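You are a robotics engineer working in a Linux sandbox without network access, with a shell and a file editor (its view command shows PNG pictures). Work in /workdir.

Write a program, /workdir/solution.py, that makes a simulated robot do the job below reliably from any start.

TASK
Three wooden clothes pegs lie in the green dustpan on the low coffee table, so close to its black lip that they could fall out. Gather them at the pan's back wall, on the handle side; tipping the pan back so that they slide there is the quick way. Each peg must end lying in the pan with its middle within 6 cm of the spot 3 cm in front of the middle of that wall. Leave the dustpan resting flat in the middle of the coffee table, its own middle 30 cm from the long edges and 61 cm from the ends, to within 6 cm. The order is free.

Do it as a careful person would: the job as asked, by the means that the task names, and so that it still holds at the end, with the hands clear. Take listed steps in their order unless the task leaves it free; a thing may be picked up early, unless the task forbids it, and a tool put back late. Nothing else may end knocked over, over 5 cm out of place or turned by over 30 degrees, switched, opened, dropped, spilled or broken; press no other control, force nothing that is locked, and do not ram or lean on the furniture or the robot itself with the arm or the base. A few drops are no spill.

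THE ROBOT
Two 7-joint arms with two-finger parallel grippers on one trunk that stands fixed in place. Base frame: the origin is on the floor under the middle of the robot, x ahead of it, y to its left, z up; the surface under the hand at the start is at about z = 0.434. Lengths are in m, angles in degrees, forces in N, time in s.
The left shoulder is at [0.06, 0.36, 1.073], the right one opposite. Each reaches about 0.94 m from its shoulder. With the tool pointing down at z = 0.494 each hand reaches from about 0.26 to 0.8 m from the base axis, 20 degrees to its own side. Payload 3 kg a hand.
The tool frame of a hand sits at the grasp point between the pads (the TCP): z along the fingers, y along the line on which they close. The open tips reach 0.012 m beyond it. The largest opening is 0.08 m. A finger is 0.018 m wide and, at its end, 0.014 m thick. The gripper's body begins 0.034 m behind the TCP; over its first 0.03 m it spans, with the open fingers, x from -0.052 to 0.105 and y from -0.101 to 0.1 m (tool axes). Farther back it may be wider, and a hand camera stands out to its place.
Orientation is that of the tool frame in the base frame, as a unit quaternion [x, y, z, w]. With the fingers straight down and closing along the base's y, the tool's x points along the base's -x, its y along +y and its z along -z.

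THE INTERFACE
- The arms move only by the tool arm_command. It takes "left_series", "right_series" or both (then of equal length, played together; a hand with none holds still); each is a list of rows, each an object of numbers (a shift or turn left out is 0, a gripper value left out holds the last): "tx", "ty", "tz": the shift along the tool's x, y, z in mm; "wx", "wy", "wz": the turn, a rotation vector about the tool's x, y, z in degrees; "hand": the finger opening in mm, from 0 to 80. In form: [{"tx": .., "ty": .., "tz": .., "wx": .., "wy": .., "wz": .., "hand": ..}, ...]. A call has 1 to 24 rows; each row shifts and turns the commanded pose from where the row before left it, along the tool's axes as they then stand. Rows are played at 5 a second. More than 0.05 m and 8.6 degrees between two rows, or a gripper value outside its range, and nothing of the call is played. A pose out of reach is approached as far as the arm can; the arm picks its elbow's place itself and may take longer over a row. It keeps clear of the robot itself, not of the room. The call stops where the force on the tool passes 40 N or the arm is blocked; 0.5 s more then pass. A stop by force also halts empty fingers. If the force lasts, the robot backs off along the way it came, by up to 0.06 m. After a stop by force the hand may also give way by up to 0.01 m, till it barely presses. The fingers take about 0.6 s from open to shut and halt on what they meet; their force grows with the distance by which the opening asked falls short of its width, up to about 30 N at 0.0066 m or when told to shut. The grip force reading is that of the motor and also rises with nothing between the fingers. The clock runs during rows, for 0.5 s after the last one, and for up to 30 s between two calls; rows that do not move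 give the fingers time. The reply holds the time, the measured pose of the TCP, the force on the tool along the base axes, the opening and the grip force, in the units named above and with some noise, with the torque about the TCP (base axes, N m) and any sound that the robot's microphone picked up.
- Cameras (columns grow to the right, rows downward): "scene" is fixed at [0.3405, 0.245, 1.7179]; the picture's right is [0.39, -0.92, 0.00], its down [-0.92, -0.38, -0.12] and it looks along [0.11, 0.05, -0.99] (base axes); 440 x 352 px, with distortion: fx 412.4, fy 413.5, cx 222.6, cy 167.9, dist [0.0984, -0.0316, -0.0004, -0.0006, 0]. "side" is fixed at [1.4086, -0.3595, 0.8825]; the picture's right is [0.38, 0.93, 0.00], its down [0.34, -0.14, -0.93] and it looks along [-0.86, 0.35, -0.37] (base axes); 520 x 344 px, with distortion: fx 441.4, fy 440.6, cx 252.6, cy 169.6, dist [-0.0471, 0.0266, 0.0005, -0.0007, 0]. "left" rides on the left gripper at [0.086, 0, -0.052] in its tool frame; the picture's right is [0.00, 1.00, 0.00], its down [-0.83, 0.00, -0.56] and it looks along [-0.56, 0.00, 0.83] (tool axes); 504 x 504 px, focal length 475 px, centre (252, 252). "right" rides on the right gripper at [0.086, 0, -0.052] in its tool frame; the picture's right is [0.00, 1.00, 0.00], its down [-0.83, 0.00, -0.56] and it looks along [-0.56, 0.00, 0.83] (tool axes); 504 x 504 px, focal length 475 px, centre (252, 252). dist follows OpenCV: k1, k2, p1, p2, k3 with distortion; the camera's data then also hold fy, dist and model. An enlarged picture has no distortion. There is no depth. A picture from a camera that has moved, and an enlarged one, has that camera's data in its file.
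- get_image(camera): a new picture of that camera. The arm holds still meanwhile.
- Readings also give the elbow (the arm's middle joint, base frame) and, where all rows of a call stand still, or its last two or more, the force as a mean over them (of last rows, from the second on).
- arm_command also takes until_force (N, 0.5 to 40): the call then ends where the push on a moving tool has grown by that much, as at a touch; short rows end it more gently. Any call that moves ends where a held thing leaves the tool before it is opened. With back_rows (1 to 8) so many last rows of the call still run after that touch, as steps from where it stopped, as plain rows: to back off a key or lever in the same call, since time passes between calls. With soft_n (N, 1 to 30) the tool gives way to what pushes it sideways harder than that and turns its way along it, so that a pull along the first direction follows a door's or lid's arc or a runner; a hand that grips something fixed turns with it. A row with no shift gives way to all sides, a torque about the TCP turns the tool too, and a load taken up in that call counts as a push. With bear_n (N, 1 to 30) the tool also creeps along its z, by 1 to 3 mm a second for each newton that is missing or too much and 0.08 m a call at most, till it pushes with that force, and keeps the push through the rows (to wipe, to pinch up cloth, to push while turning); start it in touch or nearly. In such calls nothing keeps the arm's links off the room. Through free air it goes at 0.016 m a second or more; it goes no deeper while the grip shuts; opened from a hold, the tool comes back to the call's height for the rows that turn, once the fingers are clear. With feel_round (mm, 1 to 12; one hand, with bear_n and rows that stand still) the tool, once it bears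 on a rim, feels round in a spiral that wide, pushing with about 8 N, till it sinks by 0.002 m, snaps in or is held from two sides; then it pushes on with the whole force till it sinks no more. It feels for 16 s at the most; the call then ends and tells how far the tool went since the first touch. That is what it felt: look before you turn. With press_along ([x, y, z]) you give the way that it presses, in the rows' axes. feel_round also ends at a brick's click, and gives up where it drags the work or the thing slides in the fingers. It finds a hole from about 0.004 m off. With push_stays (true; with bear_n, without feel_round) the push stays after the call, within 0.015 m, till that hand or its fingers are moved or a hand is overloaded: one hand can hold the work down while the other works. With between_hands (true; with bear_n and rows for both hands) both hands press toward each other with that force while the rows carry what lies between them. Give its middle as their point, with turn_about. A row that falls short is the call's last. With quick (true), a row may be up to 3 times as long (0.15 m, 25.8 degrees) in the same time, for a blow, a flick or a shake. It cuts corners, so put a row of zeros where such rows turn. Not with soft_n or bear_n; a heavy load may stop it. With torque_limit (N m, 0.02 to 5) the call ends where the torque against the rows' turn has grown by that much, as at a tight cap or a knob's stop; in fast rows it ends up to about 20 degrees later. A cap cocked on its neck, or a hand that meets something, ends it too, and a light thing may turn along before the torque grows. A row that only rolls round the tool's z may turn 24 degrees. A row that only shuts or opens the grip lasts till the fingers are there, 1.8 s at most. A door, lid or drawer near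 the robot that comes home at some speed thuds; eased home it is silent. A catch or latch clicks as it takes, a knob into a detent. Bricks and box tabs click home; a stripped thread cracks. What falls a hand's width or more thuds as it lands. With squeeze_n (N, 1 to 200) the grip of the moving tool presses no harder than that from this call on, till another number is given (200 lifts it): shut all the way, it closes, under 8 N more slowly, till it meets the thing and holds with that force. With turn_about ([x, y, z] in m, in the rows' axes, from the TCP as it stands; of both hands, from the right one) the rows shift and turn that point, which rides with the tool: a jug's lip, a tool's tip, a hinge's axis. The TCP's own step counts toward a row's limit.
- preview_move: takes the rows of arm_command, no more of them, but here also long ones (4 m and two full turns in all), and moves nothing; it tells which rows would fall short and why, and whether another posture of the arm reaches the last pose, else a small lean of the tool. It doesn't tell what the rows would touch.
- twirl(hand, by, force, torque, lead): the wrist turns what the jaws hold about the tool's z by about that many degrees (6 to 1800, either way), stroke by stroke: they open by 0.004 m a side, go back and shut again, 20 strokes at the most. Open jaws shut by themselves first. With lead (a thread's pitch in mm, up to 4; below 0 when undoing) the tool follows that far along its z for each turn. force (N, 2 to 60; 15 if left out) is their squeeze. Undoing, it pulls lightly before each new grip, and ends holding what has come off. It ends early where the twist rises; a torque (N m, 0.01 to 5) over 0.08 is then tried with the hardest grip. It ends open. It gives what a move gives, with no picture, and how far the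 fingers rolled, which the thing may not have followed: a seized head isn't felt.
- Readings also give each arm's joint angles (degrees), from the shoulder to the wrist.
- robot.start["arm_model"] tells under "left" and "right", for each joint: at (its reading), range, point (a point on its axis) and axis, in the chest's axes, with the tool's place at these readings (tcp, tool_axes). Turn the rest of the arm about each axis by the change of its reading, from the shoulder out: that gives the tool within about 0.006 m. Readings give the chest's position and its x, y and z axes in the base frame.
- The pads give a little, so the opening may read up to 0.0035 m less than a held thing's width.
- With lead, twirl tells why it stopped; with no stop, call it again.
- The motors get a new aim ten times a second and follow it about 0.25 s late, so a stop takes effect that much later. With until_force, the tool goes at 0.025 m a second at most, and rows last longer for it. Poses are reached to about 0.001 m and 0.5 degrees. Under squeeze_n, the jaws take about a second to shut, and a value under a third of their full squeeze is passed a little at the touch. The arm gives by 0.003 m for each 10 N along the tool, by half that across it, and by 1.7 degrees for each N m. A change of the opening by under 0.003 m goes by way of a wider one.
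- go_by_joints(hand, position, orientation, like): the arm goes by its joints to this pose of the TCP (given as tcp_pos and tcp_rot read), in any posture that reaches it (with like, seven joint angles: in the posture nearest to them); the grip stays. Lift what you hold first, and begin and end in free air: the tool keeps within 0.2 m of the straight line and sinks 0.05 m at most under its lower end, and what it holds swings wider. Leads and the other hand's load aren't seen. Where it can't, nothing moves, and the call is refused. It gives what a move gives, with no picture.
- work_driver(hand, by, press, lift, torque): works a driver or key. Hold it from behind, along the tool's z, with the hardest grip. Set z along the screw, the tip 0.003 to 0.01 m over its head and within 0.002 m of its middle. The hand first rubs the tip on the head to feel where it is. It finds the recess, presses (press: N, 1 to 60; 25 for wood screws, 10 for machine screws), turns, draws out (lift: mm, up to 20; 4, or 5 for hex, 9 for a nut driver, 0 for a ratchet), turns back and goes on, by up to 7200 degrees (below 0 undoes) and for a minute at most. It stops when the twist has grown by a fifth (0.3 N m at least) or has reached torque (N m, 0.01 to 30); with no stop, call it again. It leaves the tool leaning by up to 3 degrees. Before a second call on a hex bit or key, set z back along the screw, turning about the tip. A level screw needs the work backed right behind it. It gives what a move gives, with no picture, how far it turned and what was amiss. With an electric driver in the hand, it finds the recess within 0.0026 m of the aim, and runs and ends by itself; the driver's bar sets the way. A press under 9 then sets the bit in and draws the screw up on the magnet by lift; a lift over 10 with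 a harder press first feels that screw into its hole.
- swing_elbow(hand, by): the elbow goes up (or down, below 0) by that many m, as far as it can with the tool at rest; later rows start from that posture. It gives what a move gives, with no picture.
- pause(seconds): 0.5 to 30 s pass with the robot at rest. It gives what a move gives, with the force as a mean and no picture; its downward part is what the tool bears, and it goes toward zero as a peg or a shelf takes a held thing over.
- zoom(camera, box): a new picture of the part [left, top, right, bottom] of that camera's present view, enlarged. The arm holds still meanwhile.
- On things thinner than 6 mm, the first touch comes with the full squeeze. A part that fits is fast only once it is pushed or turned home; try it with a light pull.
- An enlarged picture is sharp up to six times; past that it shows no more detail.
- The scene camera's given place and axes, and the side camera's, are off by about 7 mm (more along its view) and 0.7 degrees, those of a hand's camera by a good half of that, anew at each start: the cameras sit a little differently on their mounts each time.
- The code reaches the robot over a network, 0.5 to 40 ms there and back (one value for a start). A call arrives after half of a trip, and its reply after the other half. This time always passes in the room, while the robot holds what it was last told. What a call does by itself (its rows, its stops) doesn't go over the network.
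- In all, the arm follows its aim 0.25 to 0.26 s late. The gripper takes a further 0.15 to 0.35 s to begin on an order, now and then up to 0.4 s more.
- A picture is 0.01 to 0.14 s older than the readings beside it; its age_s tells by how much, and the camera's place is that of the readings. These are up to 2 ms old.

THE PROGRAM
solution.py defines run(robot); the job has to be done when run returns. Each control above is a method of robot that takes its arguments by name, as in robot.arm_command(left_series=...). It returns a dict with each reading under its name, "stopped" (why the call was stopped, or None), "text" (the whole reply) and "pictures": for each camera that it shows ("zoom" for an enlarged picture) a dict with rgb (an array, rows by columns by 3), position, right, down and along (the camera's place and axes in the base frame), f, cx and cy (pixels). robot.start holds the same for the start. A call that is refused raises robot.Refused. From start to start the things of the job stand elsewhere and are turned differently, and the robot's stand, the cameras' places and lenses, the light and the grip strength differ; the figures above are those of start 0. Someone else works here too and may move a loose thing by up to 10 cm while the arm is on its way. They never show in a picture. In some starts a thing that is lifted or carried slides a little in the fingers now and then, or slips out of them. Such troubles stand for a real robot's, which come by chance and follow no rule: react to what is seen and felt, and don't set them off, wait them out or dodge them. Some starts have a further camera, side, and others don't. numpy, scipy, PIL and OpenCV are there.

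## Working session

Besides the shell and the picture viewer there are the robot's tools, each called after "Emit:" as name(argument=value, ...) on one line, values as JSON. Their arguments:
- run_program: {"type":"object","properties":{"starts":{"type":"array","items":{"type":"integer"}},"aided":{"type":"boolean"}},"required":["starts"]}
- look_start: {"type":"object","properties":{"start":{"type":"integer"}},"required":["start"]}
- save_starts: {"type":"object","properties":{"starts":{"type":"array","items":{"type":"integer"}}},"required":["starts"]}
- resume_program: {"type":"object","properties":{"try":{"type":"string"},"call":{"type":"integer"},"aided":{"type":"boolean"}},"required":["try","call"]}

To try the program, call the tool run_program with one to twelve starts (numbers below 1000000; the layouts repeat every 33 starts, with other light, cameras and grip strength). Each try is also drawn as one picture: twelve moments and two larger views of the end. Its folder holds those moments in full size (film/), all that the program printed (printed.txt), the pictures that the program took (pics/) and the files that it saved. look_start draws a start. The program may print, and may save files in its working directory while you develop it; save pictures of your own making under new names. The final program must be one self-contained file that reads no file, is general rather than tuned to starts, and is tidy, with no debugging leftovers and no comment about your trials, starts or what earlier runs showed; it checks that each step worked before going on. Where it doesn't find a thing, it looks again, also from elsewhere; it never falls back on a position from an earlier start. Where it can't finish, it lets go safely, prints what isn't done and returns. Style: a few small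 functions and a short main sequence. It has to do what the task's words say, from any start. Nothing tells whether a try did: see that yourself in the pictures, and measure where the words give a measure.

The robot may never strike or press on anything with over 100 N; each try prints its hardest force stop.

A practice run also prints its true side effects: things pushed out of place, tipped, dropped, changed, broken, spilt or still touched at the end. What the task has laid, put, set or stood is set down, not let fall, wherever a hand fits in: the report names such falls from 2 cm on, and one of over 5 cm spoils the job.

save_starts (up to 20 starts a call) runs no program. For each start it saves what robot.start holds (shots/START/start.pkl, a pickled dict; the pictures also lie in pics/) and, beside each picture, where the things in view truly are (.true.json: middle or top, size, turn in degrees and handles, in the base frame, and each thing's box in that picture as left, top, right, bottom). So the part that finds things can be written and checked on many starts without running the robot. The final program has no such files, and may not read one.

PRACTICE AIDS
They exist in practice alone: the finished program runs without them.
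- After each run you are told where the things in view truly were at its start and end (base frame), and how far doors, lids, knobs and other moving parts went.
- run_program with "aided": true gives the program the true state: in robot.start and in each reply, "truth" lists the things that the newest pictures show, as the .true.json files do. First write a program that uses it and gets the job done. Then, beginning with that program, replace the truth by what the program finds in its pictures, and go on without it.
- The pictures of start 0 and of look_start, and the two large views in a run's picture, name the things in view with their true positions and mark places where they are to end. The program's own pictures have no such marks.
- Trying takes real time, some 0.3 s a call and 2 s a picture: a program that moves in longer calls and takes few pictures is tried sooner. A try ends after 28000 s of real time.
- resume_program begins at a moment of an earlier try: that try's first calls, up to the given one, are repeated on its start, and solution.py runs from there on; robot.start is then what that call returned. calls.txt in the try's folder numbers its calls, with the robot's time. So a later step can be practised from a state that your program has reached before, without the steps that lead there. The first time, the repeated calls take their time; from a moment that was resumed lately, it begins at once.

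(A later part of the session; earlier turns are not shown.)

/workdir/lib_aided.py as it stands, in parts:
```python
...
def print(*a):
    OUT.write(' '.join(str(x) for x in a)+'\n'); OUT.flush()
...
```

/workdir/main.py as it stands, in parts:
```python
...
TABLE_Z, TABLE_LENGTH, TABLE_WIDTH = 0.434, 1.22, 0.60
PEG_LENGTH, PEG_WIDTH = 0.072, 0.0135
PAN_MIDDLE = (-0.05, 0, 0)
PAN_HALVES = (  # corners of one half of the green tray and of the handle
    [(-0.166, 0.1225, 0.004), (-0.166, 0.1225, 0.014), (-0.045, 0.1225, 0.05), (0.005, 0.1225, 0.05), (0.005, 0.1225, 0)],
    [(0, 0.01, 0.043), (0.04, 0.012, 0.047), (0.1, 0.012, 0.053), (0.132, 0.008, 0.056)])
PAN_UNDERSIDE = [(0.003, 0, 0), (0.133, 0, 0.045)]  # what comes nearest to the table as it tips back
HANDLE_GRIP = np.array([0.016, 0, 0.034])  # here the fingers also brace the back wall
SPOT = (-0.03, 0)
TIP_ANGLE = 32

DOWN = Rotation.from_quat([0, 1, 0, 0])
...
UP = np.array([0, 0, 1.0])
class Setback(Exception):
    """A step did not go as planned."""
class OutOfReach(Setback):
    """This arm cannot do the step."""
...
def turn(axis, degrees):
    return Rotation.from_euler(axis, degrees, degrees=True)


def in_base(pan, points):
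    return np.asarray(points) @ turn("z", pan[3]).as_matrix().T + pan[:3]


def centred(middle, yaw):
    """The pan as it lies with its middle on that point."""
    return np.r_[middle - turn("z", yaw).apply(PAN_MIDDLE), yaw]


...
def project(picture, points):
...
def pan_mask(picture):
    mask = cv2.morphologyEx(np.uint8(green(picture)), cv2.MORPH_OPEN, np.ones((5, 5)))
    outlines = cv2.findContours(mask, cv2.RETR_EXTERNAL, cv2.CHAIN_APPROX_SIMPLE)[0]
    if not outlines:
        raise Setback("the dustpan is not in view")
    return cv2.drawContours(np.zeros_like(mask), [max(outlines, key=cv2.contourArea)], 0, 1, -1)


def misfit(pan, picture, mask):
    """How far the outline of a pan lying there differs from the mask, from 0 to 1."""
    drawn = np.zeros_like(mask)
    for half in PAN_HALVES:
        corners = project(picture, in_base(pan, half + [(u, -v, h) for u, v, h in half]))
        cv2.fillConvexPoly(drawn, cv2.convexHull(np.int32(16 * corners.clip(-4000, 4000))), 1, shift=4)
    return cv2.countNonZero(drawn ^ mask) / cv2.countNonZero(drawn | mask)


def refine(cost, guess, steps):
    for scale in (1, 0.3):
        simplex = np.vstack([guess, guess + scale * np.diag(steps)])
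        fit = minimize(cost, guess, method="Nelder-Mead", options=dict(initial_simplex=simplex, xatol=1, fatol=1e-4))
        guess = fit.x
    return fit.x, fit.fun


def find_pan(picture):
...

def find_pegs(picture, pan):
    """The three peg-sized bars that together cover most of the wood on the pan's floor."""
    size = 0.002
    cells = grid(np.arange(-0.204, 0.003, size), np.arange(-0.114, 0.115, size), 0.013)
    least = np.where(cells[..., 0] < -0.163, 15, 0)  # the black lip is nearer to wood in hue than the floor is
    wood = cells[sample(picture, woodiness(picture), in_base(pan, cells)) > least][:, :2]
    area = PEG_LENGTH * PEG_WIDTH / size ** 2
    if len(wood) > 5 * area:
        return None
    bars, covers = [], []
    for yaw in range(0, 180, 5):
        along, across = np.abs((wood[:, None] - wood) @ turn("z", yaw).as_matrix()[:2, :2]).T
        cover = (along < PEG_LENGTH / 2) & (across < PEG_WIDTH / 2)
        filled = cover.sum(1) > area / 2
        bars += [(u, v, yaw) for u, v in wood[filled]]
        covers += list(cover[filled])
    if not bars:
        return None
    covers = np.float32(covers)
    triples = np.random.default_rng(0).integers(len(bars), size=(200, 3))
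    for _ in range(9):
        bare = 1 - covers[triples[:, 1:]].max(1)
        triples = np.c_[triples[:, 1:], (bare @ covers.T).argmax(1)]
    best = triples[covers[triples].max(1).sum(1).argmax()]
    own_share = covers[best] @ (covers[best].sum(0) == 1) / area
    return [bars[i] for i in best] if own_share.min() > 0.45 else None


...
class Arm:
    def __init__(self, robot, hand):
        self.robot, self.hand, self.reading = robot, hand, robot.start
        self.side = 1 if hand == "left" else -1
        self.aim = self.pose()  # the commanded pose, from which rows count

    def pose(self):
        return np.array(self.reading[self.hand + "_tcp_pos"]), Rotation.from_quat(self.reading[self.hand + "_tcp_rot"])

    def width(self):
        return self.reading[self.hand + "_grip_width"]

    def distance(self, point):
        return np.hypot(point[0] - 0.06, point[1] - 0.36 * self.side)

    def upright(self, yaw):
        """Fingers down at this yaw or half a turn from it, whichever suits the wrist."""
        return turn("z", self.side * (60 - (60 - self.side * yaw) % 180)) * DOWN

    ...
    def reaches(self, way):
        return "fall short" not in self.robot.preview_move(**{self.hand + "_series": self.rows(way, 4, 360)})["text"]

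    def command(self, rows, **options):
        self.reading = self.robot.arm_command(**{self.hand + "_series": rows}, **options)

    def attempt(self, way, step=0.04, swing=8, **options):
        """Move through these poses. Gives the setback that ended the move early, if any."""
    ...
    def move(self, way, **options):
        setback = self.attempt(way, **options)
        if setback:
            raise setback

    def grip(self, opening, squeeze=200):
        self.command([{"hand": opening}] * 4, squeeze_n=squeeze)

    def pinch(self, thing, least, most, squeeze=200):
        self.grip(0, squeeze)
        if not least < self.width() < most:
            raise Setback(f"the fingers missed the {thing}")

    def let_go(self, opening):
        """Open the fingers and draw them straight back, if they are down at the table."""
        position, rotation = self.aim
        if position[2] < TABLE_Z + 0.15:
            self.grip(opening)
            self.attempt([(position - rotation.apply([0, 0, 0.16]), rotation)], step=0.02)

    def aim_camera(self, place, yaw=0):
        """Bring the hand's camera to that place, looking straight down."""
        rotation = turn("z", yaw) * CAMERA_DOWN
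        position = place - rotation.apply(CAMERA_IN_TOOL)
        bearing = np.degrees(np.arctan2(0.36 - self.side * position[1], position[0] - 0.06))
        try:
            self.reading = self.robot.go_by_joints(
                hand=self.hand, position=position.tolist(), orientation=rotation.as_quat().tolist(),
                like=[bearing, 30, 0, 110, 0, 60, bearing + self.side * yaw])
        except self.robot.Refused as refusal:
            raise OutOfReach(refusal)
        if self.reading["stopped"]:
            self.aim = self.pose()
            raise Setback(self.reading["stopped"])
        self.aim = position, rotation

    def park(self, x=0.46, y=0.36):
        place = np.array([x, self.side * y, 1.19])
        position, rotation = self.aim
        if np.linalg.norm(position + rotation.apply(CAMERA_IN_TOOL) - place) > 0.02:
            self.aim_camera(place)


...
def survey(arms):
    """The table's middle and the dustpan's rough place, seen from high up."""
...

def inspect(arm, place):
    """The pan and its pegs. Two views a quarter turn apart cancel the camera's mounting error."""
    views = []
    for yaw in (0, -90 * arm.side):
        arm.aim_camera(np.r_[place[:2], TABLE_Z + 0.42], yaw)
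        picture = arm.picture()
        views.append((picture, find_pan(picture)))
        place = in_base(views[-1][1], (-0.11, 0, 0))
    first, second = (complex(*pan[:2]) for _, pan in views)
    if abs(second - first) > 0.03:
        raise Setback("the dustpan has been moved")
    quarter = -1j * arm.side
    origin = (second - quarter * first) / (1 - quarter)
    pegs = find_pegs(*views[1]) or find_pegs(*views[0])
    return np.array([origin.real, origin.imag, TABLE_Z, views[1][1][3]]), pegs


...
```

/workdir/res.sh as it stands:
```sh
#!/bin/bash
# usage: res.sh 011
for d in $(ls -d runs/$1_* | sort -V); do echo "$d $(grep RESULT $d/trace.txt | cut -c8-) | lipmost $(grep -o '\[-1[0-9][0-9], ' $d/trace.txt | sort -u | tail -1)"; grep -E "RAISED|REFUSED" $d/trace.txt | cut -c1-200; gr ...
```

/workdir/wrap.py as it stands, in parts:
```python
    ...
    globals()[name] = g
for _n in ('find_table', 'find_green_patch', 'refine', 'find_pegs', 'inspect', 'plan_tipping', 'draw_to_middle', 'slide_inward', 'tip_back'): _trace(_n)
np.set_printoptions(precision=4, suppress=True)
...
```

```bash
cd /workdir && ./res.sh 012; for s in 40 46 56; do echo; grep -A19 "plan_tipping" runs/012_start$s/trace.txt | grep -v -E "refine|get_image" | tail -14 | cut -c1-330; done
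```

```text
runs/012_start40 t 154.7 calls 86 pan off 5 tilt 0 yaw 45.0 pegs [34, 6, 31] table [0.429, 0.204, 0.434] | lipmost [-144, 
runs/012_start46 t 134.2 calls 75 pan off 6 tilt 0 yaw 150.0 pegs [35, 9, 30] table [0.452, -0.141, 0.434] | lipmost [-145, 
runs/012_start56 t 129.9 calls 75 pan off 9 tilt 0 yaw 150.0 pegs [42, 8, 31] table [0.452, -0.141, 0.434] | lipmost [-144, 
runs/012_start57 t 132.1 calls 73 pan off 17 tilt 0 yaw 0.0 pegs [39, 9, 31] table [0.448, 0.091, 0.434] | lipmost [-144, 

69 arm left 130.2 [0.4637, 0.2464, 0.4679] F [0.3, 0.7, -0.7] T [0.01, -0.03, 0.01] w 0.0496 g 0.1 q [10, 76, 8, 112, 30, -6, 28] pan [0.453, 0.235, 0.434] 45.0 tilt 0 [[-109, -22, 9, 91], [-143, -4, 9, 91], [-127, 17, 9, 91]] 
70 arm left 132.2 [0.4637, 0.2465, 0.4679] F [0.8, 1.0, -0.9] T [-0.09, 0.17, 0.0] w 0.0217 g 34.1 q [10, 76, 8, 112, 30, -6, 28] pan [0.453, 0.235, 0.434] 45.0 tilt 0 [[-110, -21, 9, 91], [-144, -3, 9, 91], [-127, 18, 9, 91]] 
71 arm left 133.7 [0.4661, 0.2505, 0.4758] F [-0.9, 0.2, -1.5] T [0.2, -0.2, -0.02] w 0.0217 g 34.6 q [4, 74, 10, 112, 28, 3, 25] pan [0.451, 0.235, 0.444] 45.0 tilt 8 [[-109, -22, 10, 91], [-143, -3, 10, 90], [-127, 18, 10, 90]] 
72 arm left 134.4 [0.4692, 0.2519, 0.4759] F [-0.2, 0.3, -3.0] T [0.19, -0.21, -0.02] w 0.0217 g 34.0 q [4, 74, 9, 111, 28, 4, 25] pan [0.454, 0.237, 0.445] 45.0 tilt 8 [[-109, -22, 9, 91], [-143, -3, 9, 90], [-126, 18, 9, 90]] 
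73 arm left 135.8 [0.4719, 0.2547, 0.4738] F [-0.4, -0.2, -2.4] T [0.21, -0.22, 0.01] w 0.0217 g 34.1 q [0, 75, 11, 109, 26, 11, 22] pan [0.455, 0.237, 0.445] 45.0 tilt 14 [[-108, -21, 10, 91], [-142, -2, 9, 90], [-126, 18, 9, 90]] 
74 arm left 136.9 [0.473, 0.2573, 0.4723] F [0.9, -0.3, -2.9] T [0.2, -0.18, 0.02] w 0.0217 g 34.0 q [-2, 75, 10, 106, 28, 18, 19] pan [0.455, 0.238, 0.446] 45.0 tilt 19 [[-57, -19, 9, 85], [-120, -2, 9, 93], [-86, 20, 8, 102]] 
75 arm left 138.1 [0.4748, 0.2579, 0.4801] F [0.1, -0.4, -2.2] T [0.19, -0.15, 0.01] w 0.0217 g 33.7 q [-3, 75, 10, 105, 28, 23, 19] pan [0.455, 0.238, 0.455] 45.0 tilt 23 [[-3, -20, 8, 90], [-31, -6, 8, 90], [-13, 25, 8, 84]] 
76 arm left 139.0 [0.4753, 0.2584, 0.4875] F [0.5, 1.0, -2.8] T [0.15, -0.21, -0.01] w 0.0217 g 33.7 q [-5, 74, 11, 104, 27, 29, 19] pan [0.454, 0.236, 0.465] 45.0 tilt 27 [[-3, -20, 9, 90], [-30, -5, 9, 90], [-13, 26, 8, 84]] 
77 arm left 140.2 [0.4768, 0.2604, 0.4967] F [-0.4, 0.4, -3.1] T [0.14, -0.18, -0.03] w 0.0217 g 34.2 q [-7, 74, 11, 102, 26, 36, 18] pan [0.454, 0.237, 0.476] 45.0 tilt 32 [[-3, -20, 9, 90], [-30, -5, 9, 90], [-14, 26, 9, 85]] 
78 arm left 141.7 [0.4767, 0.2601, 0.497] F [0.0, 0.7, -2.4] T [0.17, -0.14, 0.0] w 0.0217 g 34.2 q [-7, 74, 11, 102, 26, 36, 18] pan [0.454, 0.237, 0.477] 45.0 tilt 32 [[-3, -21, 8, 90], [-30, -5, 8, 90], [-14, 25, 8, 85]] 
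79 arm left 144.0 [0.4668, 0.2489, 0.4821] F [-0.3, 0.8, -2.4] T [0.17, -0.16, -0.02] w 0.0217 g 33.9 q [10, 74, 8, 114, 33, -5, 25] pan [0.456, 0.237, 0.448] 45.0 tilt 0 [[-2, -20, 8, 90], [-30, -5, 9, 90], [-14, 27, 8, 84]] 
80 arm left 146.7 [0.4666, 0.2493, 0.4682] F [0.5, 0.4, -1.0] T [-0.32, 0.0, 0.09] w 0.0217 g 33.9 q [10, 76, 8, 112, 32, -5, 25] pan [0.455, 0.238, 0.434] 45.0 tilt 0 [[-3, -21, 8, 90], [-30, -6, 9, 90], [-14, 25, 9, 84]] STOP stopped in row 10 (left hand): the force on the tool changed by as much as was asked; the commanded po
81 arm left 148.4 [0.4662, 0.2485, 0.4681] F [1.0, 0.8, -0.1] T [-0.01, -0.02, 0.0] w 0.0499 g 0.1 q [10, 76, 8, 112, 32, -5, 25] pan [0.455, 0.237, 0.434] 45.0 tilt 0 [[-3, -21, 8, 90], [-31, -6, 8, 90], [-14, 26, 8, 84]] 
82 arm left 150.7 [0.4762, 0.2599, 0.6259] F [-0.4, -0.8, 0.4] T [0.01, 0.0, 0.0] w 0.0499 g 0.0 q [12, 48, 6, 133, 34, 2, 26] pan [0.455, 0.237, 0.434] 45.0 tilt 0 [[-3, -21, 8, 90], [-31, -6, 8, 90], [-14, 26, 8, 84]] 

58 arm right 105.0 [0.3978, -0.1387, 0.4668] F [0.1, -0.4, -0.2] T [0.0, 0.01, -0.01] w 0.0499 g 0.0 q [37, 78, 0, 118, 9, -21, 29] pan [0.414, -0.139, 0.434] -180.0 tilt 0 [[-111, -23, 9, 90], [-143, -5, 9, 90], [-126, 17, 9, 91]] 
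59 arm right 106.9 [0.3978, -0.1386, 0.4667] F [0.0, -0.9, 0.5] T [-0.39, -0.09, -0.1] w 0.0217 g 41.4 q [37, 78, 0, 118, 9, -21, 29] pan [0.415, -0.138, 0.434] -180.0 tilt 0 [[-110, -22, 9, 90], [-142, -4, 9, 90], [-126, 18, 9, 91]] 
60 arm right 108.4 [0.3933, -0.1379, 0.4751] F [-0.1, 0.5, -3.6] T [-0.04, 0.25, -0.01] w 0.0217 g 42.0 q [43, 80, -2, 120, 14, -30, 30] pan [0.415, -0.138, 0.445] -180.0 tilt 8 [[-110, -23, 9, 90], [-142, -5, 8, 91], [-126, 17, 9, 91]] 
61 arm right 112.2 [0.3959, -0.1049, 0.4755] F [-0.4, 0.4, -1.8] T [0.09, 0.22, -0.03] w 0.0217 g 41.6 q [55, 79, -3, 113, 40, -17, 45] pan [0.414, -0.116, 0.446] 150.0 tilt 8 [[-110, -23, 9, 90], [-143, -5, 9, 90], [-126, 17, 9, 91]] 
62 arm right 113.5 [0.3937, -0.1035, 0.474] F [0.1, -0.9, -2.2] T [0.12, 0.24, 0.02] w 0.0217 g 42.4 q [64, 82, -7, 111, 46, -18, 48] pan [0.415, -0.115, 0.447] 150.0 tilt 14 [[-110, -23, 8, 91], [-141, -5, 9, 91], [-125, 17, 8, 91]] 
63 arm right 114.9 [0.3911, -0.1013, 0.4711] F [-0.5, -1.0, -3.6] T [0.15, 0.23, 0.04] w 0.0217 g 42.0 q [74, 86, -11, 107, 61, -15, 43] pan [0.415, -0.115, 0.446] 150.0 tilt 19 [[-86, -23, 8, 88], [-122, -6, 9, 89], [-101, 17, 8, 89]] 
64 arm right 116.6 [0.3894, -0.1001, 0.4796] F [1.2, -0.1, -2.4] T [0.12, 0.21, 0.0] w 0.0217 g 42.2 q [73, 88, -8, 96, 96, -21, 6] pan [0.415, -0.115, 0.456] 151.0 tilt 23 [[-3, -23, 8, 89], [-32, -9, 8, 78], [-12, 23, 9, 78]] 
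65 arm right 117.7 [0.3878, -0.1, 0.487] F [-0.7, -0.5, -2.1] T [0.12, 0.22, -0.01] w 0.0217 g 42.1 q [73, 89, -7, 94, 100, -26, 3] pan [0.414, -0.114, 0.465] 150.0 tilt 26 [[-3, -22, 8, 90], [-32, -8, 8, 79], [-14, 24, 9, 79]] 
66 arm right 118.8 [0.3865, -0.0996, 0.4957] F [0.4, -0.4, -3.2] T [0.11, 0.19, -0.02] w 0.0217 g 42.2 q [76, 91, -8, 91, 106, -30, -1] pan [0.415, -0.116, 0.476] 150.0 tilt 32 [[-2, -23, 9, 90], [-32, -8, 9, 79], [-12, 23, 9, 79]] 
67 arm right 120.3 [0.3865, -0.0995, 0.4959] F [-0.4, -0.5, -3.2] T [0.09, 0.2, 0.03] w 0.0217 g 42.1 q [76, 91, -8, 91, 106, -30, -1] pan [0.415, -0.116, 0.477] 150.0 tilt 32 [[-2, -23, 9, 90], [-32, -8, 8, 79], [-12, 23, 9, 79]] 
68 arm right 122.8 [0.4005, -0.1064, 0.4829] F [0.6, -0.2, -2.8] T [0.12, 0.18, -0.01] w 0.0217 g 42.3 q [74, 81, -19, 104, 105, 13, -5] pan [0.416, -0.116, 0.45] 150.0 tilt 0 [[-3, -23, 8, 90], [-32, -9, 8, 77], [-11, 24, 8, 78]] 
69 arm right 125.5 [0.4008, -0.1072, 0.4669] F [-0.4, -0.3, -3.1] T [0.08, 0.21, 0.03] w 0.0217 g 42.4 q [74, 83, -19, 102, 105, 13, -4] pan [0.416, -0.116, 0.434] 150.0 tilt 0 [[-3, -22, 8, 90], [-32, -8, 9, 77], [-13, 24, 8, 77]] STOP stopped in row 11 (right hand): the force on the tool changed by as much as was asked; the co
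70 arm right 127.2 [0.4003, -0.1071, 0.467] F [-0.3, 0.9, -0.1] T [-0.05, 0.0, -0.04] w 0.0497 g 0.0 q [74, 83, -18, 102, 104, 13, -4] pan [0.416, -0.116, 0.434] 150.0 tilt 0 [[-3, -22, 8, 90], [-33, -8, 8, 77], [-13, 24, 8, 77]] 
71 arm right 129.5 [0.3855, -0.099, 0.6258] F [1.0, -0.2, 0.6] T [-0.03, 0.02, 0.01] w 0.0497 g 0.0 q [79, 56, -22, 128, 93, 12, 3] pan [0.416, -0.116, 0.434] 150.0 tilt 0 [[-3, -22, 8, 90], [-33, -8, 8, 77], [-13, 24, 8, 77]] 

58 arm right 100.9 [0.3933, -0.1446, 0.4687] F [-0.4, -0.2, -1.1] T [-0.01, 0.02, -0.01] w 0.0501 g 0.0 q [37, 78, 0, 119, 9, -22, 29] pan [0.41, -0.144, 0.434] -180.0 tilt 0 [[-125, -22, 9, 90], [-143, 9, 9, 90], [-109, 16, 9, 90]] 
59 arm right 102.8 [0.3934, -0.1446, 0.4688] F [-1.3, -0.2, 1.3] T [0.3, 0.0, 0.09] w 0.0221 g 24.4 q [37, 78, 0, 119, 9, -22, 29] pan [0.41, -0.145, 0.434] -180.0 tilt 0 [[-125, -23, 9, 89], [-144, 8, 9, 90], [-109, 15, 9, 90]] 
60 arm right 104.3 [0.389, -0.1446, 0.4746] F [-0.2, 0.3, -1.9] T [0.01, 0.23, 0.01] w 0.0221 g 23.7 q [43, 80, -2, 120, 14, -32, 30] pan [0.41, -0.145, 0.441] -180.0 tilt 6 [[-124, -23, 9, 89], [-143, 9, 9, 90], [-108, 15, 10, 90]] 
61 arm right 108.0 [0.3907, -0.1084, 0.476] F [0.5, 0.7, -2.7] T [0.12, 0.22, 0.0] w 0.0221 g 24.0 q [54, 79, -2, 114, 40, -18, 45] pan [0.408, -0.118, 0.443] 150.0 tilt 6 [[-124, -23, 9, 90], [-143, 9, 9, 90], [-109, 16, 9, 90]] 
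62 arm right 109.3 [0.3889, -0.107, 0.4738] F [0.4, -0.4, -3.9] T [0.19, 0.25, -0.02] w 0.0221 g 23.7 q [64, 82, -7, 112, 47, -18, 48] pan [0.41, -0.119, 0.443] 150.0 tilt 12 [[-124, -23, 10, 90], [-143, 8, 9, 90], [-108, 16, 9, 90]] 
63 arm right 110.9 [0.3862, -0.1057, 0.4714] F [-0.3, -1.4, -2.2] T [0.15, 0.23, 0.02] w 0.0221 g 23.9 q [73, 85, -10, 108, 62, -16, 42] pan [0.409, -0.119, 0.443] 150.0 tilt 17 [[-107, -23, 8, 80], [-113, 9, 8, 80], [-9, 16, 8, 95]] 
64 arm right 112.5 [0.385, -0.1054, 0.4793] F [0.2, -0.5, -2.4] T [0.2, 0.2, 0.03] w 0.0221 g 23.9 q [78, 88, -11, 99, 96, -17, 12] pan [0.409, -0.12, 0.452] 150.0 tilt 21 [[-11, -37, 9, 103], [-37, 13, 8, 49], [-3, 16, 8, 90]] 
65 arm right 113.4 [0.3836, -0.1043, 0.487] F [0.2, 0.0, -3.1] T [0.13, 0.24, 0.0] w 0.0221 g 24.0 q [74, 88, -7, 96, 99, -25, 5] pan [0.409, -0.119, 0.463] 150.0 tilt 25 [[-12, -37, 8, 102], [-37, 14, 9, 50], [-4, 16, 8, 90]] 
66 arm right 114.5 [0.3825, -0.1036, 0.4966] F [-0.7, 0.7, -2.6] T [0.11, 0.21, 0.0] w 0.0221 g 23.8 q [77, 90, -8, 93, 106, -29, 1] pan [0.41, -0.12, 0.475] 150.0 tilt 30 [[-12, -37, 9, 102], [-36, 13, 8, 53], [-2, 16, 8, 90]] 
67 arm right 116.1 [0.3824, -0.1035, 0.4965] F [-0.8, -0.3, -2.6] T [0.08, 0.19, -0.01] w 0.0221 g 23.7 q [77, 90, -8, 93, 106, -29, 1] pan [0.41, -0.12, 0.474] 150.0 tilt 30 [[-11, -38, 9, 102], [-28, 7, 9, 71], [-3, 16, 9, 90]] 
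68 arm right 118.7 [0.3951, -0.1108, 0.4821] F [0.0, -0.4, -1.2] T [0.12, 0.22, 0.0] w 0.0221 g 24.6 q [80, 82, -23, 106, 109, 18, -3] pan [0.411, -0.12, 0.443] 150.0 tilt 3 [[-9, -38, 12, 104], [-25, 7, 10, 69], [-1, 16, 12, 90]] 
69 arm right 121.2 [0.3948, -0.1107, 0.469] F [0.3, 0.3, -2.3] T [-0.01, 0.09, 0.03] w 0.0221 g 24.0 q [80, 85, -22, 104, 109, 17, -3] pan [0.409, -0.12, 0.434] 150.0 tilt 0 [[-12, -37, 8, 103], [-27, 7, 8, 69], [-3, 16, 8, 90]] STOP stopped in row 10 (right hand): the force on the tool changed by as much as was asked; the comma
70 arm right 122.9 [0.3953, -0.1109, 0.4688] F [0.1, 0.4, 0.0] T [0.02, -0.01, -0.01] w 0.05 g 0.0 q [79, 84, -22, 104, 109, 18, -4] pan [0.409, -0.12, 0.434] 150.0 tilt 0 [[-12, -37, 8, 103], [-27, 7, 8, 69], [-3, 16, 8, 90]] 
71 arm right 125.2 [0.3797, -0.1038, 0.6269] F [-0.6, -0.7, -0.1] T [0.03, 0.01, -0.04] w 0.05 g 0.0 q [85, 57, -27, 129, 98, 17, 2] pan [0.409, -0.12, 0.434] 150.0 tilt 0 [[-12, -37, 8, 103], [-27, 7, 8, 69], [-3, 16, 8, 90]] 
```

```bash
cd /workdir && python3 - <<'E'
s=open('main.py').read()
def rep(a,b):
    global s
    assert s.count(a)==1,a
    s=s.replace(a,b)
rep('''        self.aim = self.pose()  # the commanded pose, from which rows count
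''','''        self.aim = self.pose()  # the commanded pose, from which rows count
        self.shut = False
''')
rep('''        self.command([{"hand": opening}] * 4, squeeze_n=squeeze)
''','''        self.command([{"hand": opening}] * 4, squeeze_n=squeeze)
        self.shut = opening == 0
''')
a=s.index("    def let_go"); b=s.index("    def aim_camera")
s=s[:a]+'''    def let_go(self, gap=20):
        """Open the fingers by that many mm and draw them straight back from the table."""
        if self.shut:
            self.grip(min(1000 * self.width() + gap, 80))
        position, rotation = self.aim
        if position[2] < TABLE_Z + 0.15:
            self.attempt([(position - rotation.apply([0, 0, 0.16]), rotation)], step=0.02)

'''+s[b:]
a=s.index("def inspect(")
s=s[:a]+'''def locate_pan(arm, place):
    """The pan near that place. Two views a quarter turn apart cancel the camera's mounting error."""
    origins = []
    for yaw in (0, -90 * arm.side):
        arm.aim_camera(np.r_[place[:2], TABLE_Z + 0.42], yaw)
        pan = find_pan(arm.picture())
        origins.append(complex(*pan[:2]))
        place = in_base(pan, TRAY)
    if abs(origins[1] - origins[0]) > 0.03:
        raise Setback("the dustpan has been moved")
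    quarter = -1j * arm.side
    origin = (origins[1] - quarter * origins[0]) / (1 - quarter)
    return np.array([origin.real, origin.imag, TABLE_Z, pan[3]])


def locate_pegs(arm, pan):
    for viewpoint in ((-0.12, 0, 0.38), (-0.16, 0.06, 0.42), (-0.07, -0.06, 0.42)):
        arm.aim_camera(in_base(pan, viewpoint))
        picture = arm.picture()
        pegs = find_pegs(picture, find_pan(picture))
        if pegs:
            return pegs
    raise Setback("three pegs are not seen in the pan")


def approach(arm, pan, grasp, opening):
    """Hover over a grasp, make sure that the pan is still there, and come down gently."""
    hover = grasp[0] + 0.08 * UP, grasp[1]
    arm.move([hover])
    arm.grip(opening)
    if not still_there(arm.picture(), pan):
        arm.let_go()
        now = locate_pan(arm, in_base(pan, TRAY))
        if np.linalg.norm(in_base(now, PAN_CORNERS[0]) - in_base(pan, PAN_CORNERS[0]), axis=1).max() > 0.01:
            raise Setback("the dustpan has been moved")
        arm.move([hover])
    arm.move([grasp], step=0.004, until_force=5)


def draw_to_middle(arm, pan, middle):
    """Pinch a side wall and slide the pan toward the middle as far as the arm reaches. Gives the shift."""
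    wall = min((in_base(pan, (-0.06, v, 0.032)) for v in (-0.121, 0.121)), key=arm.distance)
    rotation = arm.upright(pan[3])
    for share in (1, 0.75, 0.5):
        end = wall + share * (middle - in_base(pan, PAN_MIDDLE))
        if arm.reaches([(point, rotation) for point in (wall + 0.08 * UP, wall, end)]):
            break
    else:
        raise OutOfReach("the pan's side wall is out of reach")
    approach(arm, pan, (wall, rotation), 50)
    arm.pinch("side wall", 0.001, 0.008)
    arm.move([(point, rotation) for point in (wall + 0.003 * UP, end + 0.003 * UP, end)], step=0.012)
    arm.let_go()
    return end - wall


def slide_inward(arm, pan, peg, pegs):
    """Pinch a peg's outer end and slide it toward the centre line, in a lane that the others leave free."""
    u, v, yaw = peg
    outward = np.sign(v)
    lane = max(np.arange(-0.15, -0.109, 0.001),
               key=lambda at: min([0.02] + [abs(at - other[0]) for other in pegs if other != peg]) - 0.1 * abs(at - u))
    beside = np.array([u + np.clip(lane - u, -0.003, 0.003), v, 0.0185])  # so it is squeezed away from the others
    rotation = arm.upright(pan[3] + yaw)
    grasp = in_base(pan, beside + turn("z", yaw).apply([0.022 * outward, 0, 0])), rotation
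    way = [(in_base(pan, (lane, (offset + 0.022) * outward, 0.0195)), turn("z", 90 - yaw) * rotation)
           for offset in (abs(v), 0.016)]
    if not arm.reaches([grasp] + way):
        raise OutOfReach("a peg is out of reach")
    approach(arm, pan, grasp, 36)
    arm.pinch("peg", 0.005, 0.02, squeeze=5)
    arm.move(way, step=0.006, swing=4)
    arm.let_go(gap=8)


def holding(pan, hold, tilt, clearance):
    """The tool's pose with the pan held by its handle, tipped back and that far above the table."""
    rotation = turn("z", pan[3]) * turn("y", tilt)
    lowest = rotation.apply(PAN_UNDERSIDE)[:, 2].min()
    return pan[:3] + rotation.apply(HANDLE_GRIP) + (clearance - lowest) * UP, rotation * hold


def plan_tipping(arm, pan, hold, middle):
    """Where the arm can tip the pan with some range to spare, and where it then sets it down."""
    for swivel in (0, -30, 30, -60, 60):
        rest = centred(middle, pan[3] + swivel)
        for shift in (0, -0.05, 0.05):
            site = rest + (shift, 0, 0, 0)
            way = [holding(pan, hold, 0, clearance) for clearance in (0.08, 0)]
            way += [holding(site, hold, tilt, 0.01) for tilt in TILTS + (TILTS[-1] + 6,)]
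            if arm.reaches(way + [holding(rest, hold, 0, -0.005)]):
                return site, rest
    raise OutOfReach("the pan cannot be tipped from here")


def grasp_handle(arm, pan, hold):
    """Straddle the handle, push up to the back wall so that the fingers brace it, and shut. Gives the pan then."""
    along = np.r_[turn("z", pan[3]).apply([1, 0, 0]), 0]
    approach(arm, pan, holding(pan + 0.016 * along, hold, 0, 0), 50)
    pushed = pan - 0.005 * along
    arm.move([holding(pushed, hold, 0, 0)], step=0.004, until_force=10)
    arm.pinch("handle", HANDLE_LEAST, 0.03)
    return pushed


def set_down(arm, rest, hold):
    """Level the pan, higher up if it has sunk in the fingers and touches, and lower it till the table bears it."""
    for clearance in (0.015, 0.035):
        if arm.width() > HANDLE_LEAST:
            if not arm.attempt([holding(rest, hold, 0, clearance)], step=0.003, swing=2, until_force=10):
                break
    if arm.width() > HANDLE_LEAST:
        arm.attempt([holding(rest, hold, 0, -0.01)], step=0.002, swing=1, until_force=5)
    arm.let_go()


def tip_back(arm, pan, middle):
    """Tip the pan by its handle till the pegs slide to the wall, and set it down in the middle."""
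    hold = turn("y", 6) * turn("z", -pan[3]) * arm.upright(pan[3])
    site, rest = plan_tipping(arm, pan, hold, middle)
    pan = grasp_handle(arm, pan, hold)
    try:
        arm.move([holding(pan, hold, TILTS[0], 0.01)], step=0.005, swing=2)
        for tilt in TILTS:
            arm.move([holding(site, hold, tilt, 0.01)], step=0.01, swing=2)
        arm.move([arm.aim] * 5)
    finally:
        set_down(arm, rest, hold)


def gather(arm, pan, middle):
    """True if the pegs lie at the back wall; otherwise take one step toward that."""
    pegs = locate_pegs(arm, pan)
    if all(np.hypot(u - SPOT[0], v - SPOT[1]) < 0.053 for u, v, _ in pegs):
        return True
    strays = [peg for peg in pegs if abs(peg[1]) > 0.035 and peg[0] < -0.1]  # the hand fits in only near the lip
    if strays:
        slide_inward(arm, pan, max(strays), pegs)
    else:
        tip_back(arm, pan, middle)
    return False


def run(robot):
    arms = [Arm(robot, hand) for hand in ("left", "right")]
    arm, place, shunned, central = arms[0], None, None, False
    for _ in range(14):
        try:
            if place is None:
                middle, place = survey(arms)
            arm, idle = sorted(arms, key=lambda a: (a is shunned, a.distance(place)))
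            idle.park()
            pan = locate_pan(arm, place)
            place, shunned = in_base(pan, TRAY), None
            central = np.linalg.norm(in_base(pan, PAN_MIDDLE) - middle) < 0.025
            if not central:
                place += draw_to_middle(arm, pan, middle)
            elif gather(arm, pan, middle):
                print("Done: the pegs lie at the back wall and the dustpan rests in the middle of the table.")
                return
        except (Setback, robot.Refused) as setback:
            print(f"Looking again: {setback}")
            arm.let_go()
            place, shunned = None, arm if isinstance(setback, OutOfReach) else None
    print("Not done: the pegs were not seen gathered at the back wall"
          + ("." if central else ", nor the dustpan in the middle of the table."))
'''
rep('''PAN_MIDDLE = (-0.05, 0, 0)
PAN_HALVES = (  # corners of one half of the green tray and of the handle
    [(-0.166, 0.1225, 0.004), (-0.166, 0.1225, 0.014), (-0.045, 0.1225, 0.05), (0.005, 0.1225, 0.05), (0.005, 0.1225, 0)],
    [(0, 0.01, 0.043), (0.04, 0.012, 0.047), (0.1, 0.012, 0.053), (0.132, 0.008, 0.056)])
''','''PAN_MIDDLE, TRAY = (-0.05, 0, 0), (-0.11, 0, 0)  # the middle with and without the handle
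PAN_CORNERS = [half + [(u, -v, h) for u, v, h in half] for half in (  # of the green tray and of the handle
    [(-0.166, 0.1225, 0.004), (-0.166, 0.1225, 0.014), (-0.045, 0.1225, 0.05), (0.005, 0.1225, 0.05), (0.005, 0.1225, 0)],
    [(0, 0.01, 0.043), (0.04, 0.012, 0.047), (0.1, 0.012, 0.053), (0.132, 0.008, 0.056)])]
''')
rep('''SPOT = (-0.03, 0)
TIP_ANGLE = 32
''','''HANDLE_LEAST = 0.016  # a narrower grip holds no handle
SPOT = (-0.03, 0)
TILTS = (8, 16, 21, 26, 32)
''')
rep('''    for half in PAN_HALVES:
        corners = project(picture, in_base(pan, half + [(u, -v, h) for u, v, h in half]))
''','''    for part in PAN_CORNERS:
        corners = project(picture, in_base(pan, part))
''')
rep('''    if not outlines:
        raise Setback("the dustpan is not in view")
    return cv2.drawContours(np.zeros_like(mask), [max(outlines, key=cv2.contourArea)], 0, 1, -1)
''','''    return cv2.drawContours(np.zeros_like(mask), sorted(outlines, key=cv2.contourArea)[-1:], -1, 1, cv2.FILLED)
''')
rep("cv2.countNonZero(drawn ^ mask) / cv2.countNonZero(drawn | mask)","(cv2.countNonZero(drawn ^ mask) + 1) / (cv2.countNonZero(drawn | mask) + 1)")
rep('''def find_pegs(''','''def still_there(picture, pan):
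    mask = pan_mask(picture)
    shift, error = refine(lambda xy: misfit(pan + np.r_[xy, 0, 0], picture, mask), np.zeros(2), [0.01, 0.01])
    return np.linalg.norm(shift) < 0.016 and error < 0.3


def find_pegs(''')
open('main.py','w').write(s)
w=open('wrap.py').read()
w=w.replace("'inspect',","'locate_pan', 'locate_pegs', 'still_there',")
open('wrap.py','w').write(w)
E
python3 -c "
import main as m,numpy as np
print(m.pan_mask({'rgb':np.zeros((50,50,3),np.uint8)}).sum())"
cat main.py wrap.py > solution.py; grep -h "refine -> (array(\[[^,]*,[^,]*\])" runs/01[12]*/trace.txt | python3 -c "
import sys,re,numpy as np
v=np.array([[float(x) for x in re.findall(r'-?\d+\.\d*',l)[:3]] for l in sys.stdin]); print(len(v),np.sort(np.hypot(v[:,0],v[:,1]))[-12:].round(3),np.sort(v[:,2])[-12:].round(2))"
```

```text
0
68 [0.006 0.007 0.007 0.007 0.007 0.008 0.008 0.009 0.01  0.01  0.01  0.01 ] [0.2  0.21 0.24 0.25 0.26 0.26 0.27 0.27 0.28 0.28 0.28 0.29]
```

Emit:
run_program(starts=[38,39,41,42,44,45,47,48,49,50,79,73], aided=true)

```text
start 38: the program ran to its end; ended at 137 s after 79 calls; force stops 0; side effects: none; picture: runs/013_start38/film.png
truly, at the start (base frame, m): clothes peg middle [0.446, -0.051, 0.443], turned 88.0 degrees; dustpan top [0.5, -0.001, 0.439], turned -180.0 degrees; clothes peg middle [0.433, 0.008, 0.443], turned 90.0 degrees; clothes peg middle [0.446, 0.049, 0.443], turned 92.0 degrees; dustpan middle [0.538, -0.001, 0.466], turned -180.0 degrees; coffee table top [0.448, 0.191, 0.434], turned 87.0 degrees
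truly, at the end (base frame, m): clothes peg middle [0.483, 0.166, 0.442], turned 90.0 degrees; dustpan top [0.421, 0.19, 0.439], turned -180.0 degrees; clothes peg middle [0.47, 0.2, 0.442], turned 68.0 degrees; clothes peg middle [0.495, 0.206, 0.442], turned 90.0 degrees; dustpan middle [0.459, 0.19, 0.466], turned -180.0 degrees; coffee table top [0.448, 0.191, 0.434], turned 87.0 degrees
Done: the pegs lie at the back wall and the dustpan rests in the middle of the table.

start 39: the program ran to its end; ended at 136 s after 79 calls; force stops 0; side effects: none; picture: runs/013_start39/film.png
truly, at the start (base frame, m): clothes peg middle [0.342, -0.15, 0.443], turned 88.0 degrees; dustpan top [0.396, -0.1, 0.439], turned -180.0 degrees; clothes peg middle [0.329, -0.091, 0.443], turned 90.0 degrees; clothes peg middle [0.342, -0.05, 0.443], turned 92.0 degrees; dustpan middle [0.434, -0.1, 0.466], turned -180.0 degrees; coffee table top [0.448, 0.141, 0.434], turned 87.0 degrees
truly, at the end (base frame, m): clothes peg middle [0.487, 0.118, 0.442], turned 91.0 degrees; dustpan top [0.425, 0.14, 0.439], turned -179.0 degrees; clothes peg middle [0.474, 0.149, 0.442], turned 85.0 degrees; clothes peg middle [0.498, 0.154, 0.442], turned 91.0 degrees; dustpan middle [0.463, 0.14, 0.466], turned -179.0 degrees; coffee table top [0.448, 0.141, 0.434], turned 87.0 degrees
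Done: the pegs lie at the back wall and the dustpan rests in the middle of the table.

start 41: the program ran to its end; ended at 253 s after 170 calls; force stops 0; side effects: none; picture: runs/013_start41/film.png
truly, at the start (base frame, m): clothes peg middle [0.491, -0.2, 0.443], turned 88.0 degrees; dustpan top [0.545, -0.15, 0.439], turned 180.0 degrees; clothes peg middle [0.478, -0.141, 0.443], turned 90.0 degrees; clothes peg middle [0.491, -0.1, 0.443], turned 92.0 degrees; dustpan middle [0.583, -0.15, 0.466], turned 180.0 degrees; coffee table top [0.448, 0.091, 0.434], turned 87.0 degrees
truly, at the end (base frame, m): clothes peg middle [0.486, 0.077, 0.442], turned 73.0 degrees; dustpan top [0.422, 0.095, 0.439], turned -180.0 degrees; clothes peg middle [0.482, 0.109, 0.442], turned 66.0 degrees; clothes peg middle [0.496, 0.035, 0.442], turned 90.0 degrees; dustpan middle [0.46, 0.095, 0.466], turned -180.0 degrees; coffee table top [0.448, 0.091, 0.434], turned 87.0 degrees
Looking again: the dustpan is not seen lying flat
Looking again: the dustpan is not seen lying flat
Looking again: the dustpan is not seen lying flat
Looking again: the dustpan is not seen lying flat
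Looking again: the dustpan is not seen lying flat
Looking again: the dustpan is not seen lying flat
Looking again: the dustpan is not seen lying flat
Looking again: the dustpan is not seen lying flat
Looking again: the dustpan is not seen lying flat
Looking again: the dustpan is not seen lying flat
Not done: the pegs were not seen gathered at the back wall.

start 42: the program ran to its end; ended at 153 s after 91 calls; force stops 0; side effects: none; picture: runs/013_start42/film.png
truly, at the start (base frame, m): clothes peg middle [0.496, -0.321, 0.443], turned 88.0 degrees; dustpan top [0.55, -0.271, 0.439], turned 180.0 degrees; clothes peg middle [0.483, -0.262, 0.443], turned 90.0 degrees; clothes peg middle [0.496, -0.221, 0.443], turned 92.0 degrees; dustpan middle [0.588, -0.271, 0.466], turned 180.0 degrees; coffee table top [0.498, 0.091, 0.434], turned 87.0 degrees
truly, at the end (base frame, m): clothes peg middle [0.534, 0.061, 0.442], turned 93.0 degrees; dustpan top [0.472, 0.095, 0.439], turned -179.0 degrees; clothes peg middle [0.523, 0.106, 0.442], turned 73.0 degrees; clothes peg middle [0.545, 0.112, 0.442], turned 90.0 degrees; dustpan middle [0.51, 0.096, 0.466], turned -179.0 degrees; coffee table top [0.498, 0.091, 0.434], turned 87.0 degrees
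Looking again: the dustpan is not seen lying flat
Done: the pegs lie at the back wall and the dustpan rests in the middle of the table.

start 44: the program ran to its end; ended at 136 s after 79 calls; force stops 0; side effects: none; picture: runs/013_start44/film.png
truly, at the start (base frame, m): clothes peg middle [0.356, -0.1, 0.443], turned 88.0 degrees; dustpan top [0.41, -0.05, 0.439], turned 180.0 degrees; clothes peg middle [0.343, -0.041, 0.443], turned 90.0 degrees; clothes peg middle [0.356, 0.0, 0.443], turned 92.0 degrees; dustpan middle [0.448, -0.05, 0.466], turned 180.0 degrees; coffee table top [0.448, 0.191, 0.434], turned 87.0 degrees
truly, at the end (base frame, m): clothes peg middle [0.473, 0.156, 0.442], turned 90.0 degrees; dustpan top [0.411, 0.174, 0.439], turned -179.0 degrees; clothes peg middle [0.461, 0.186, 0.442], turned 89.0 degrees; clothes peg middle [0.485, 0.194, 0.442], turned 91.0 degrees; dustpan middle [0.449, 0.175, 0.466], turned -179.0 degrees; coffee table top [0.448, 0.191, 0.434], turned 87.0 degrees
Done: the pegs lie at the back wall and the dustpan rests in the middle of the table.

start 45: the program ran to its end; ended at 219 s after 151 calls; force stops 0; side effects: none; picture: runs/013_start45/film.png
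truly, at the start (base frame, m): clothes peg middle [0.446, -0.292, 0.443], turned 88.0 degrees; dustpan top [0.5, -0.242, 0.439], turned -180.0 degrees; clothes peg middle [0.433, -0.233, 0.443], turned 90.0 degrees; clothes peg middle [0.446, -0.192, 0.443], turned 92.0 degrees; dustpan middle [0.538, -0.242, 0.466], turned -180.0 degrees; coffee table top [0.448, 0.091, 0.434], turned 87.0 degrees
truly, at the end (base frame, m): clothes peg middle [0.362, 0.035, 0.443], turned 88.0 degrees; dustpan top [0.416, 0.086, 0.439], turned -180.0 degrees; clothes peg middle [0.348, 0.094, 0.443], turned 91.0 degrees; clothes peg middle [0.382, 0.099, 0.443], turned 90.0 degrees; dustpan middle [0.454, 0.086, 0.466], turned -180.0 degrees; coffee table top [0.448, 0.091, 0.434], turned 87.0 degrees
Looking again: the dustpan is not seen lying flat
Looking again: the dustpan is not seen lying flat
Looking again: the dustpan is not seen lying flat
Looking again: the dustpan is not seen lying flat
Looking again: the dustpan is not seen lying flat
Looking again: the dustpan is not seen lying flat
Looking again: the dustpan is not seen lying flat
Looking again: the dustpan is not seen lying flat
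Looking again: the dustpan is not seen lying flat
Looking again: the dustpan is not seen lying flat
Looking again: the dustpan is not seen lying flat
Looking again: the dustpan is not seen lying flat
Not done: the pegs were not seen gathered at the back wall.

start 47: the program ran to its end; ended at 175 s after 109 calls; force stops 0; side effects: none; picture: runs/013_start47/film.png
truly, at the start (base frame, m): clothes peg middle [0.346, -0.15, 0.443], turned 88.0 degrees; dustpan top [0.4, -0.1, 0.439], turned -180.0 degrees; clothes peg middle [0.333, -0.091, 0.443], turned 90.0 degrees; clothes peg middle [0.346, -0.05, 0.443], turned 92.0 degrees; dustpan middle [0.438, -0.1, 0.466], turned -180.0 degrees; coffee table top [0.448, 0.141, 0.434], turned 87.0 degrees
truly, at the end (base frame, m): clothes peg middle [0.486, 0.112, 0.442], turned 105.0 degrees; dustpan top [0.421, 0.145, 0.439], turned 180.0 degrees; clothes peg middle [0.47, 0.158, 0.442], turned 67.0 degrees; clothes peg middle [0.495, 0.161, 0.442], turned 90.0 degrees; dustpan middle [0.459, 0.145, 0.466], turned 180.0 degrees; coffee table top [0.448, 0.141, 0.434], turned 87.0 degrees
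Looking again: the dustpan is not seen lying flat
Looking again: the dustpan is not seen lying flat
Looking again: the dustpan is not seen lying flat
Done: the pegs lie at the back wall and the dustpan rests in the middle of the table.

start 48: the program ran to its end; ended at 153 s after 90 calls; force stops 0; side effects: none; picture: runs/013_start48/film.png
truly, at the start (base frame, m): clothes peg middle [0.446, -0.317, 0.443], turned 88.0 degrees; dustpan top [0.5, -0.267, 0.439], turned 180.0 degrees; clothes peg middle [0.433, -0.258, 0.443], turned 90.0 degrees; clothes peg middle [0.446, -0.217, 0.443], turned 92.0 degrees; dustpan middle [0.538, -0.267, 0.466], turned 180.0 degrees; coffee table top [0.448, 0.141, 0.434], turned 87.0 degrees
truly, at the end (base frame, m): clothes peg middle [0.48, 0.115, 0.442], turned 95.0 degrees; dustpan top [0.418, 0.138, 0.439], turned -180.0 degrees; clothes peg middle [0.465, 0.148, 0.442], turned 77.0 degrees; clothes peg middle [0.492, 0.158, 0.442], turned 90.0 degrees; dustpan middle [0.456, 0.138, 0.466], turned -180.0 degrees; coffee table top [0.448, 0.141, 0.434], turned 87.0 degrees
Looking again: the dustpan is not seen lying flat
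Done: the pegs lie at the back wall and the dustpan rests in the middle of the table.

start 49: the program ran to its end; ended at 138 s after 79 calls; force stops 0; side effects: none; picture: runs/013_start49/film.png
truly, at the start (base frame, m): clothes peg middle [0.48, -0.1, 0.443], turned 88.0 degrees; dustpan top [0.534, -0.05, 0.439], turned -180.0 degrees; clothes peg middle [0.467, -0.041, 0.443], turned 90.0 degrees; clothes peg middle [0.48, 0.0, 0.443], turned 92.0 degrees; dustpan middle [0.572, -0.05, 0.466], turned -180.0 degrees; coffee table top [0.448, 0.191, 0.434], turned 87.0 degrees
truly, at the end (base frame, m): clothes peg middle [0.478, 0.161, 0.442], turned 90.0 degrees; dustpan top [0.416, 0.182, 0.439], turned -180.0 degrees; clothes peg middle [0.466, 0.189, 0.442], turned 90.0 degrees; clothes peg middle [0.49, 0.199, 0.442], turned 90.0 degrees; dustpan middle [0.454, 0.182, 0.466], turned -180.0 degrees; coffee table top [0.448, 0.191, 0.434], turned 87.0 degrees
Done: the pegs lie at the back wall and the dustpan rests in the middle of the table.

start 50: the program ran to its end; ended at 231 s after 155 calls; force stops 0; side effects: none; picture: runs/013_start50/film.png
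truly, at the start (base frame, m): clothes peg middle [0.446, -0.139, 0.443], turned 88.0 degrees; dustpan top [0.5, -0.089, 0.439], turned -180.0 degrees; clothes peg middle [0.433, -0.08, 0.443], turned 90.0 degrees; clothes peg middle [0.446, -0.039, 0.443], turned 92.0 degrees; dustpan middle [0.538, -0.089, 0.466], turned -180.0 degrees; coffee table top [0.448, 0.091, 0.434], turned 87.0 degrees
truly, at the end (base frame, m): clothes peg middle [0.361, 0.075, 0.443], turned 90.0 degrees; dustpan top [0.415, 0.095, 0.439], turned 180.0 degrees; clothes peg middle [0.347, 0.103, 0.443], turned 91.0 degrees; clothes peg middle [0.377, 0.109, 0.443], turned 90.0 degrees; dustpan middle [0.453, 0.095, 0.466], turned 180.0 degrees; coffee table top [0.448, 0.091, 0.434], turned 87.0 degrees
Looking again: the dustpan is not seen lying flat
Looking again: the dustpan is not seen lying flat
Looking again: the dustpan is not seen lying flat
Looking again: the dustpan is not seen lying flat
Looking again: the dustpan is not seen lying flat
Looking again: the dustpan is not seen lying flat
Looking again: the dustpan is not seen lying flat
Looking again: the dustpan is not seen lying flat
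Looking again: the dustpan is not seen lying flat
Looking again: the dustpan is not seen lying flat
Looking again: the dustpan is not seen lying flat
Not done: the pegs were not seen gathered at the back wall.

start 79: the program ran to its end; ended at 245 s after 197 calls; force stops 0; side effects: none; picture: runs/013_start79/film.png
truly, at the start (base frame, m): clothes peg middle [0.615, 0.15, 0.443], turned -92.0 degrees; dustpan top [0.561, 0.1, 0.439], turned 0.0 degrees; clothes peg middle [0.628, 0.091, 0.443], turned -90.0 degrees; clothes peg middle [0.615, 0.05, 0.443], turned -88.0 degrees; dustpan middle [0.523, 0.1, 0.466], turned 0.0 degrees; coffee table top [0.452, -0.141, 0.434], turned -93.0 degrees
truly, at the end (base frame, m): clothes peg middle [0.539, -0.084, 0.443], turned -93.0 degrees; dustpan top [0.485, -0.135, 0.439], turned 0.0 degrees; clothes peg middle [0.552, -0.144, 0.443], turned -90.0 degrees; clothes peg middle [0.538, -0.186, 0.443], turned -88.0 degrees; dustpan middle [0.447, -0.135, 0.466], turned 0.0 degrees; coffee table top [0.452, -0.141, 0.434], turned -93.0 degrees
Looking again: three pegs are not seen in the pan
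Looking again: three pegs are not seen in the pan
Looking again: three pegs are not seen in the pan
Looking again: three pegs are not seen in the pan
Looking again: three pegs are not seen in the pan
Looking again: three pegs are not seen in the pan
Looking again: three pegs are not seen in the pan
Looking again: three pegs are not seen in the pan
Looking again: three pegs are not seen in the pan
Looking again: three pegs are not seen in the pan
Looking again: three pegs are not seen in the pan
Looking again: three pegs are not seen in the pan
Looking again: three pegs are not seen in the pan
Not done: the pegs were not seen gathered at the back wall.

start 73: the program ran to its end; ended at 162 s after 93 calls; force stops 0; side effects: none; picture: runs/013_start73/film.png
truly, at the start (base frame, m): clothes peg middle [0.498, -0.139, 0.443], turned 133.0 degrees; dustpan top [0.501, -0.065, 0.439], turned -135.0 degrees; clothes peg middle [0.447, -0.106, 0.443], turned 135.0 degrees; clothes peg middle [0.427, -0.067, 0.443], turned 137.0 degrees; dustpan middle [0.527, -0.038, 0.466], turned -135.0 degrees; coffee table top [0.429, 0.204, 0.434], turned 132.0 degrees
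truly, at the end (base frame, m): clothes peg middle [0.478, 0.207, 0.442], turned 134.0 degrees; dustpan top [0.414, 0.184, 0.439], turned -135.0 degrees; clothes peg middle [0.446, 0.221, 0.442], turned 112.0 degrees; clothes peg middle [0.457, 0.245, 0.442], turned 135.0 degrees; dustpan middle [0.441, 0.211, 0.466], turned -135.0 degrees; coffee table top [0.429, 0.204, 0.434], turned 132.0 degrees
Done: the pegs lie at the back wall and the dustpan rests in the middle of the table.
```

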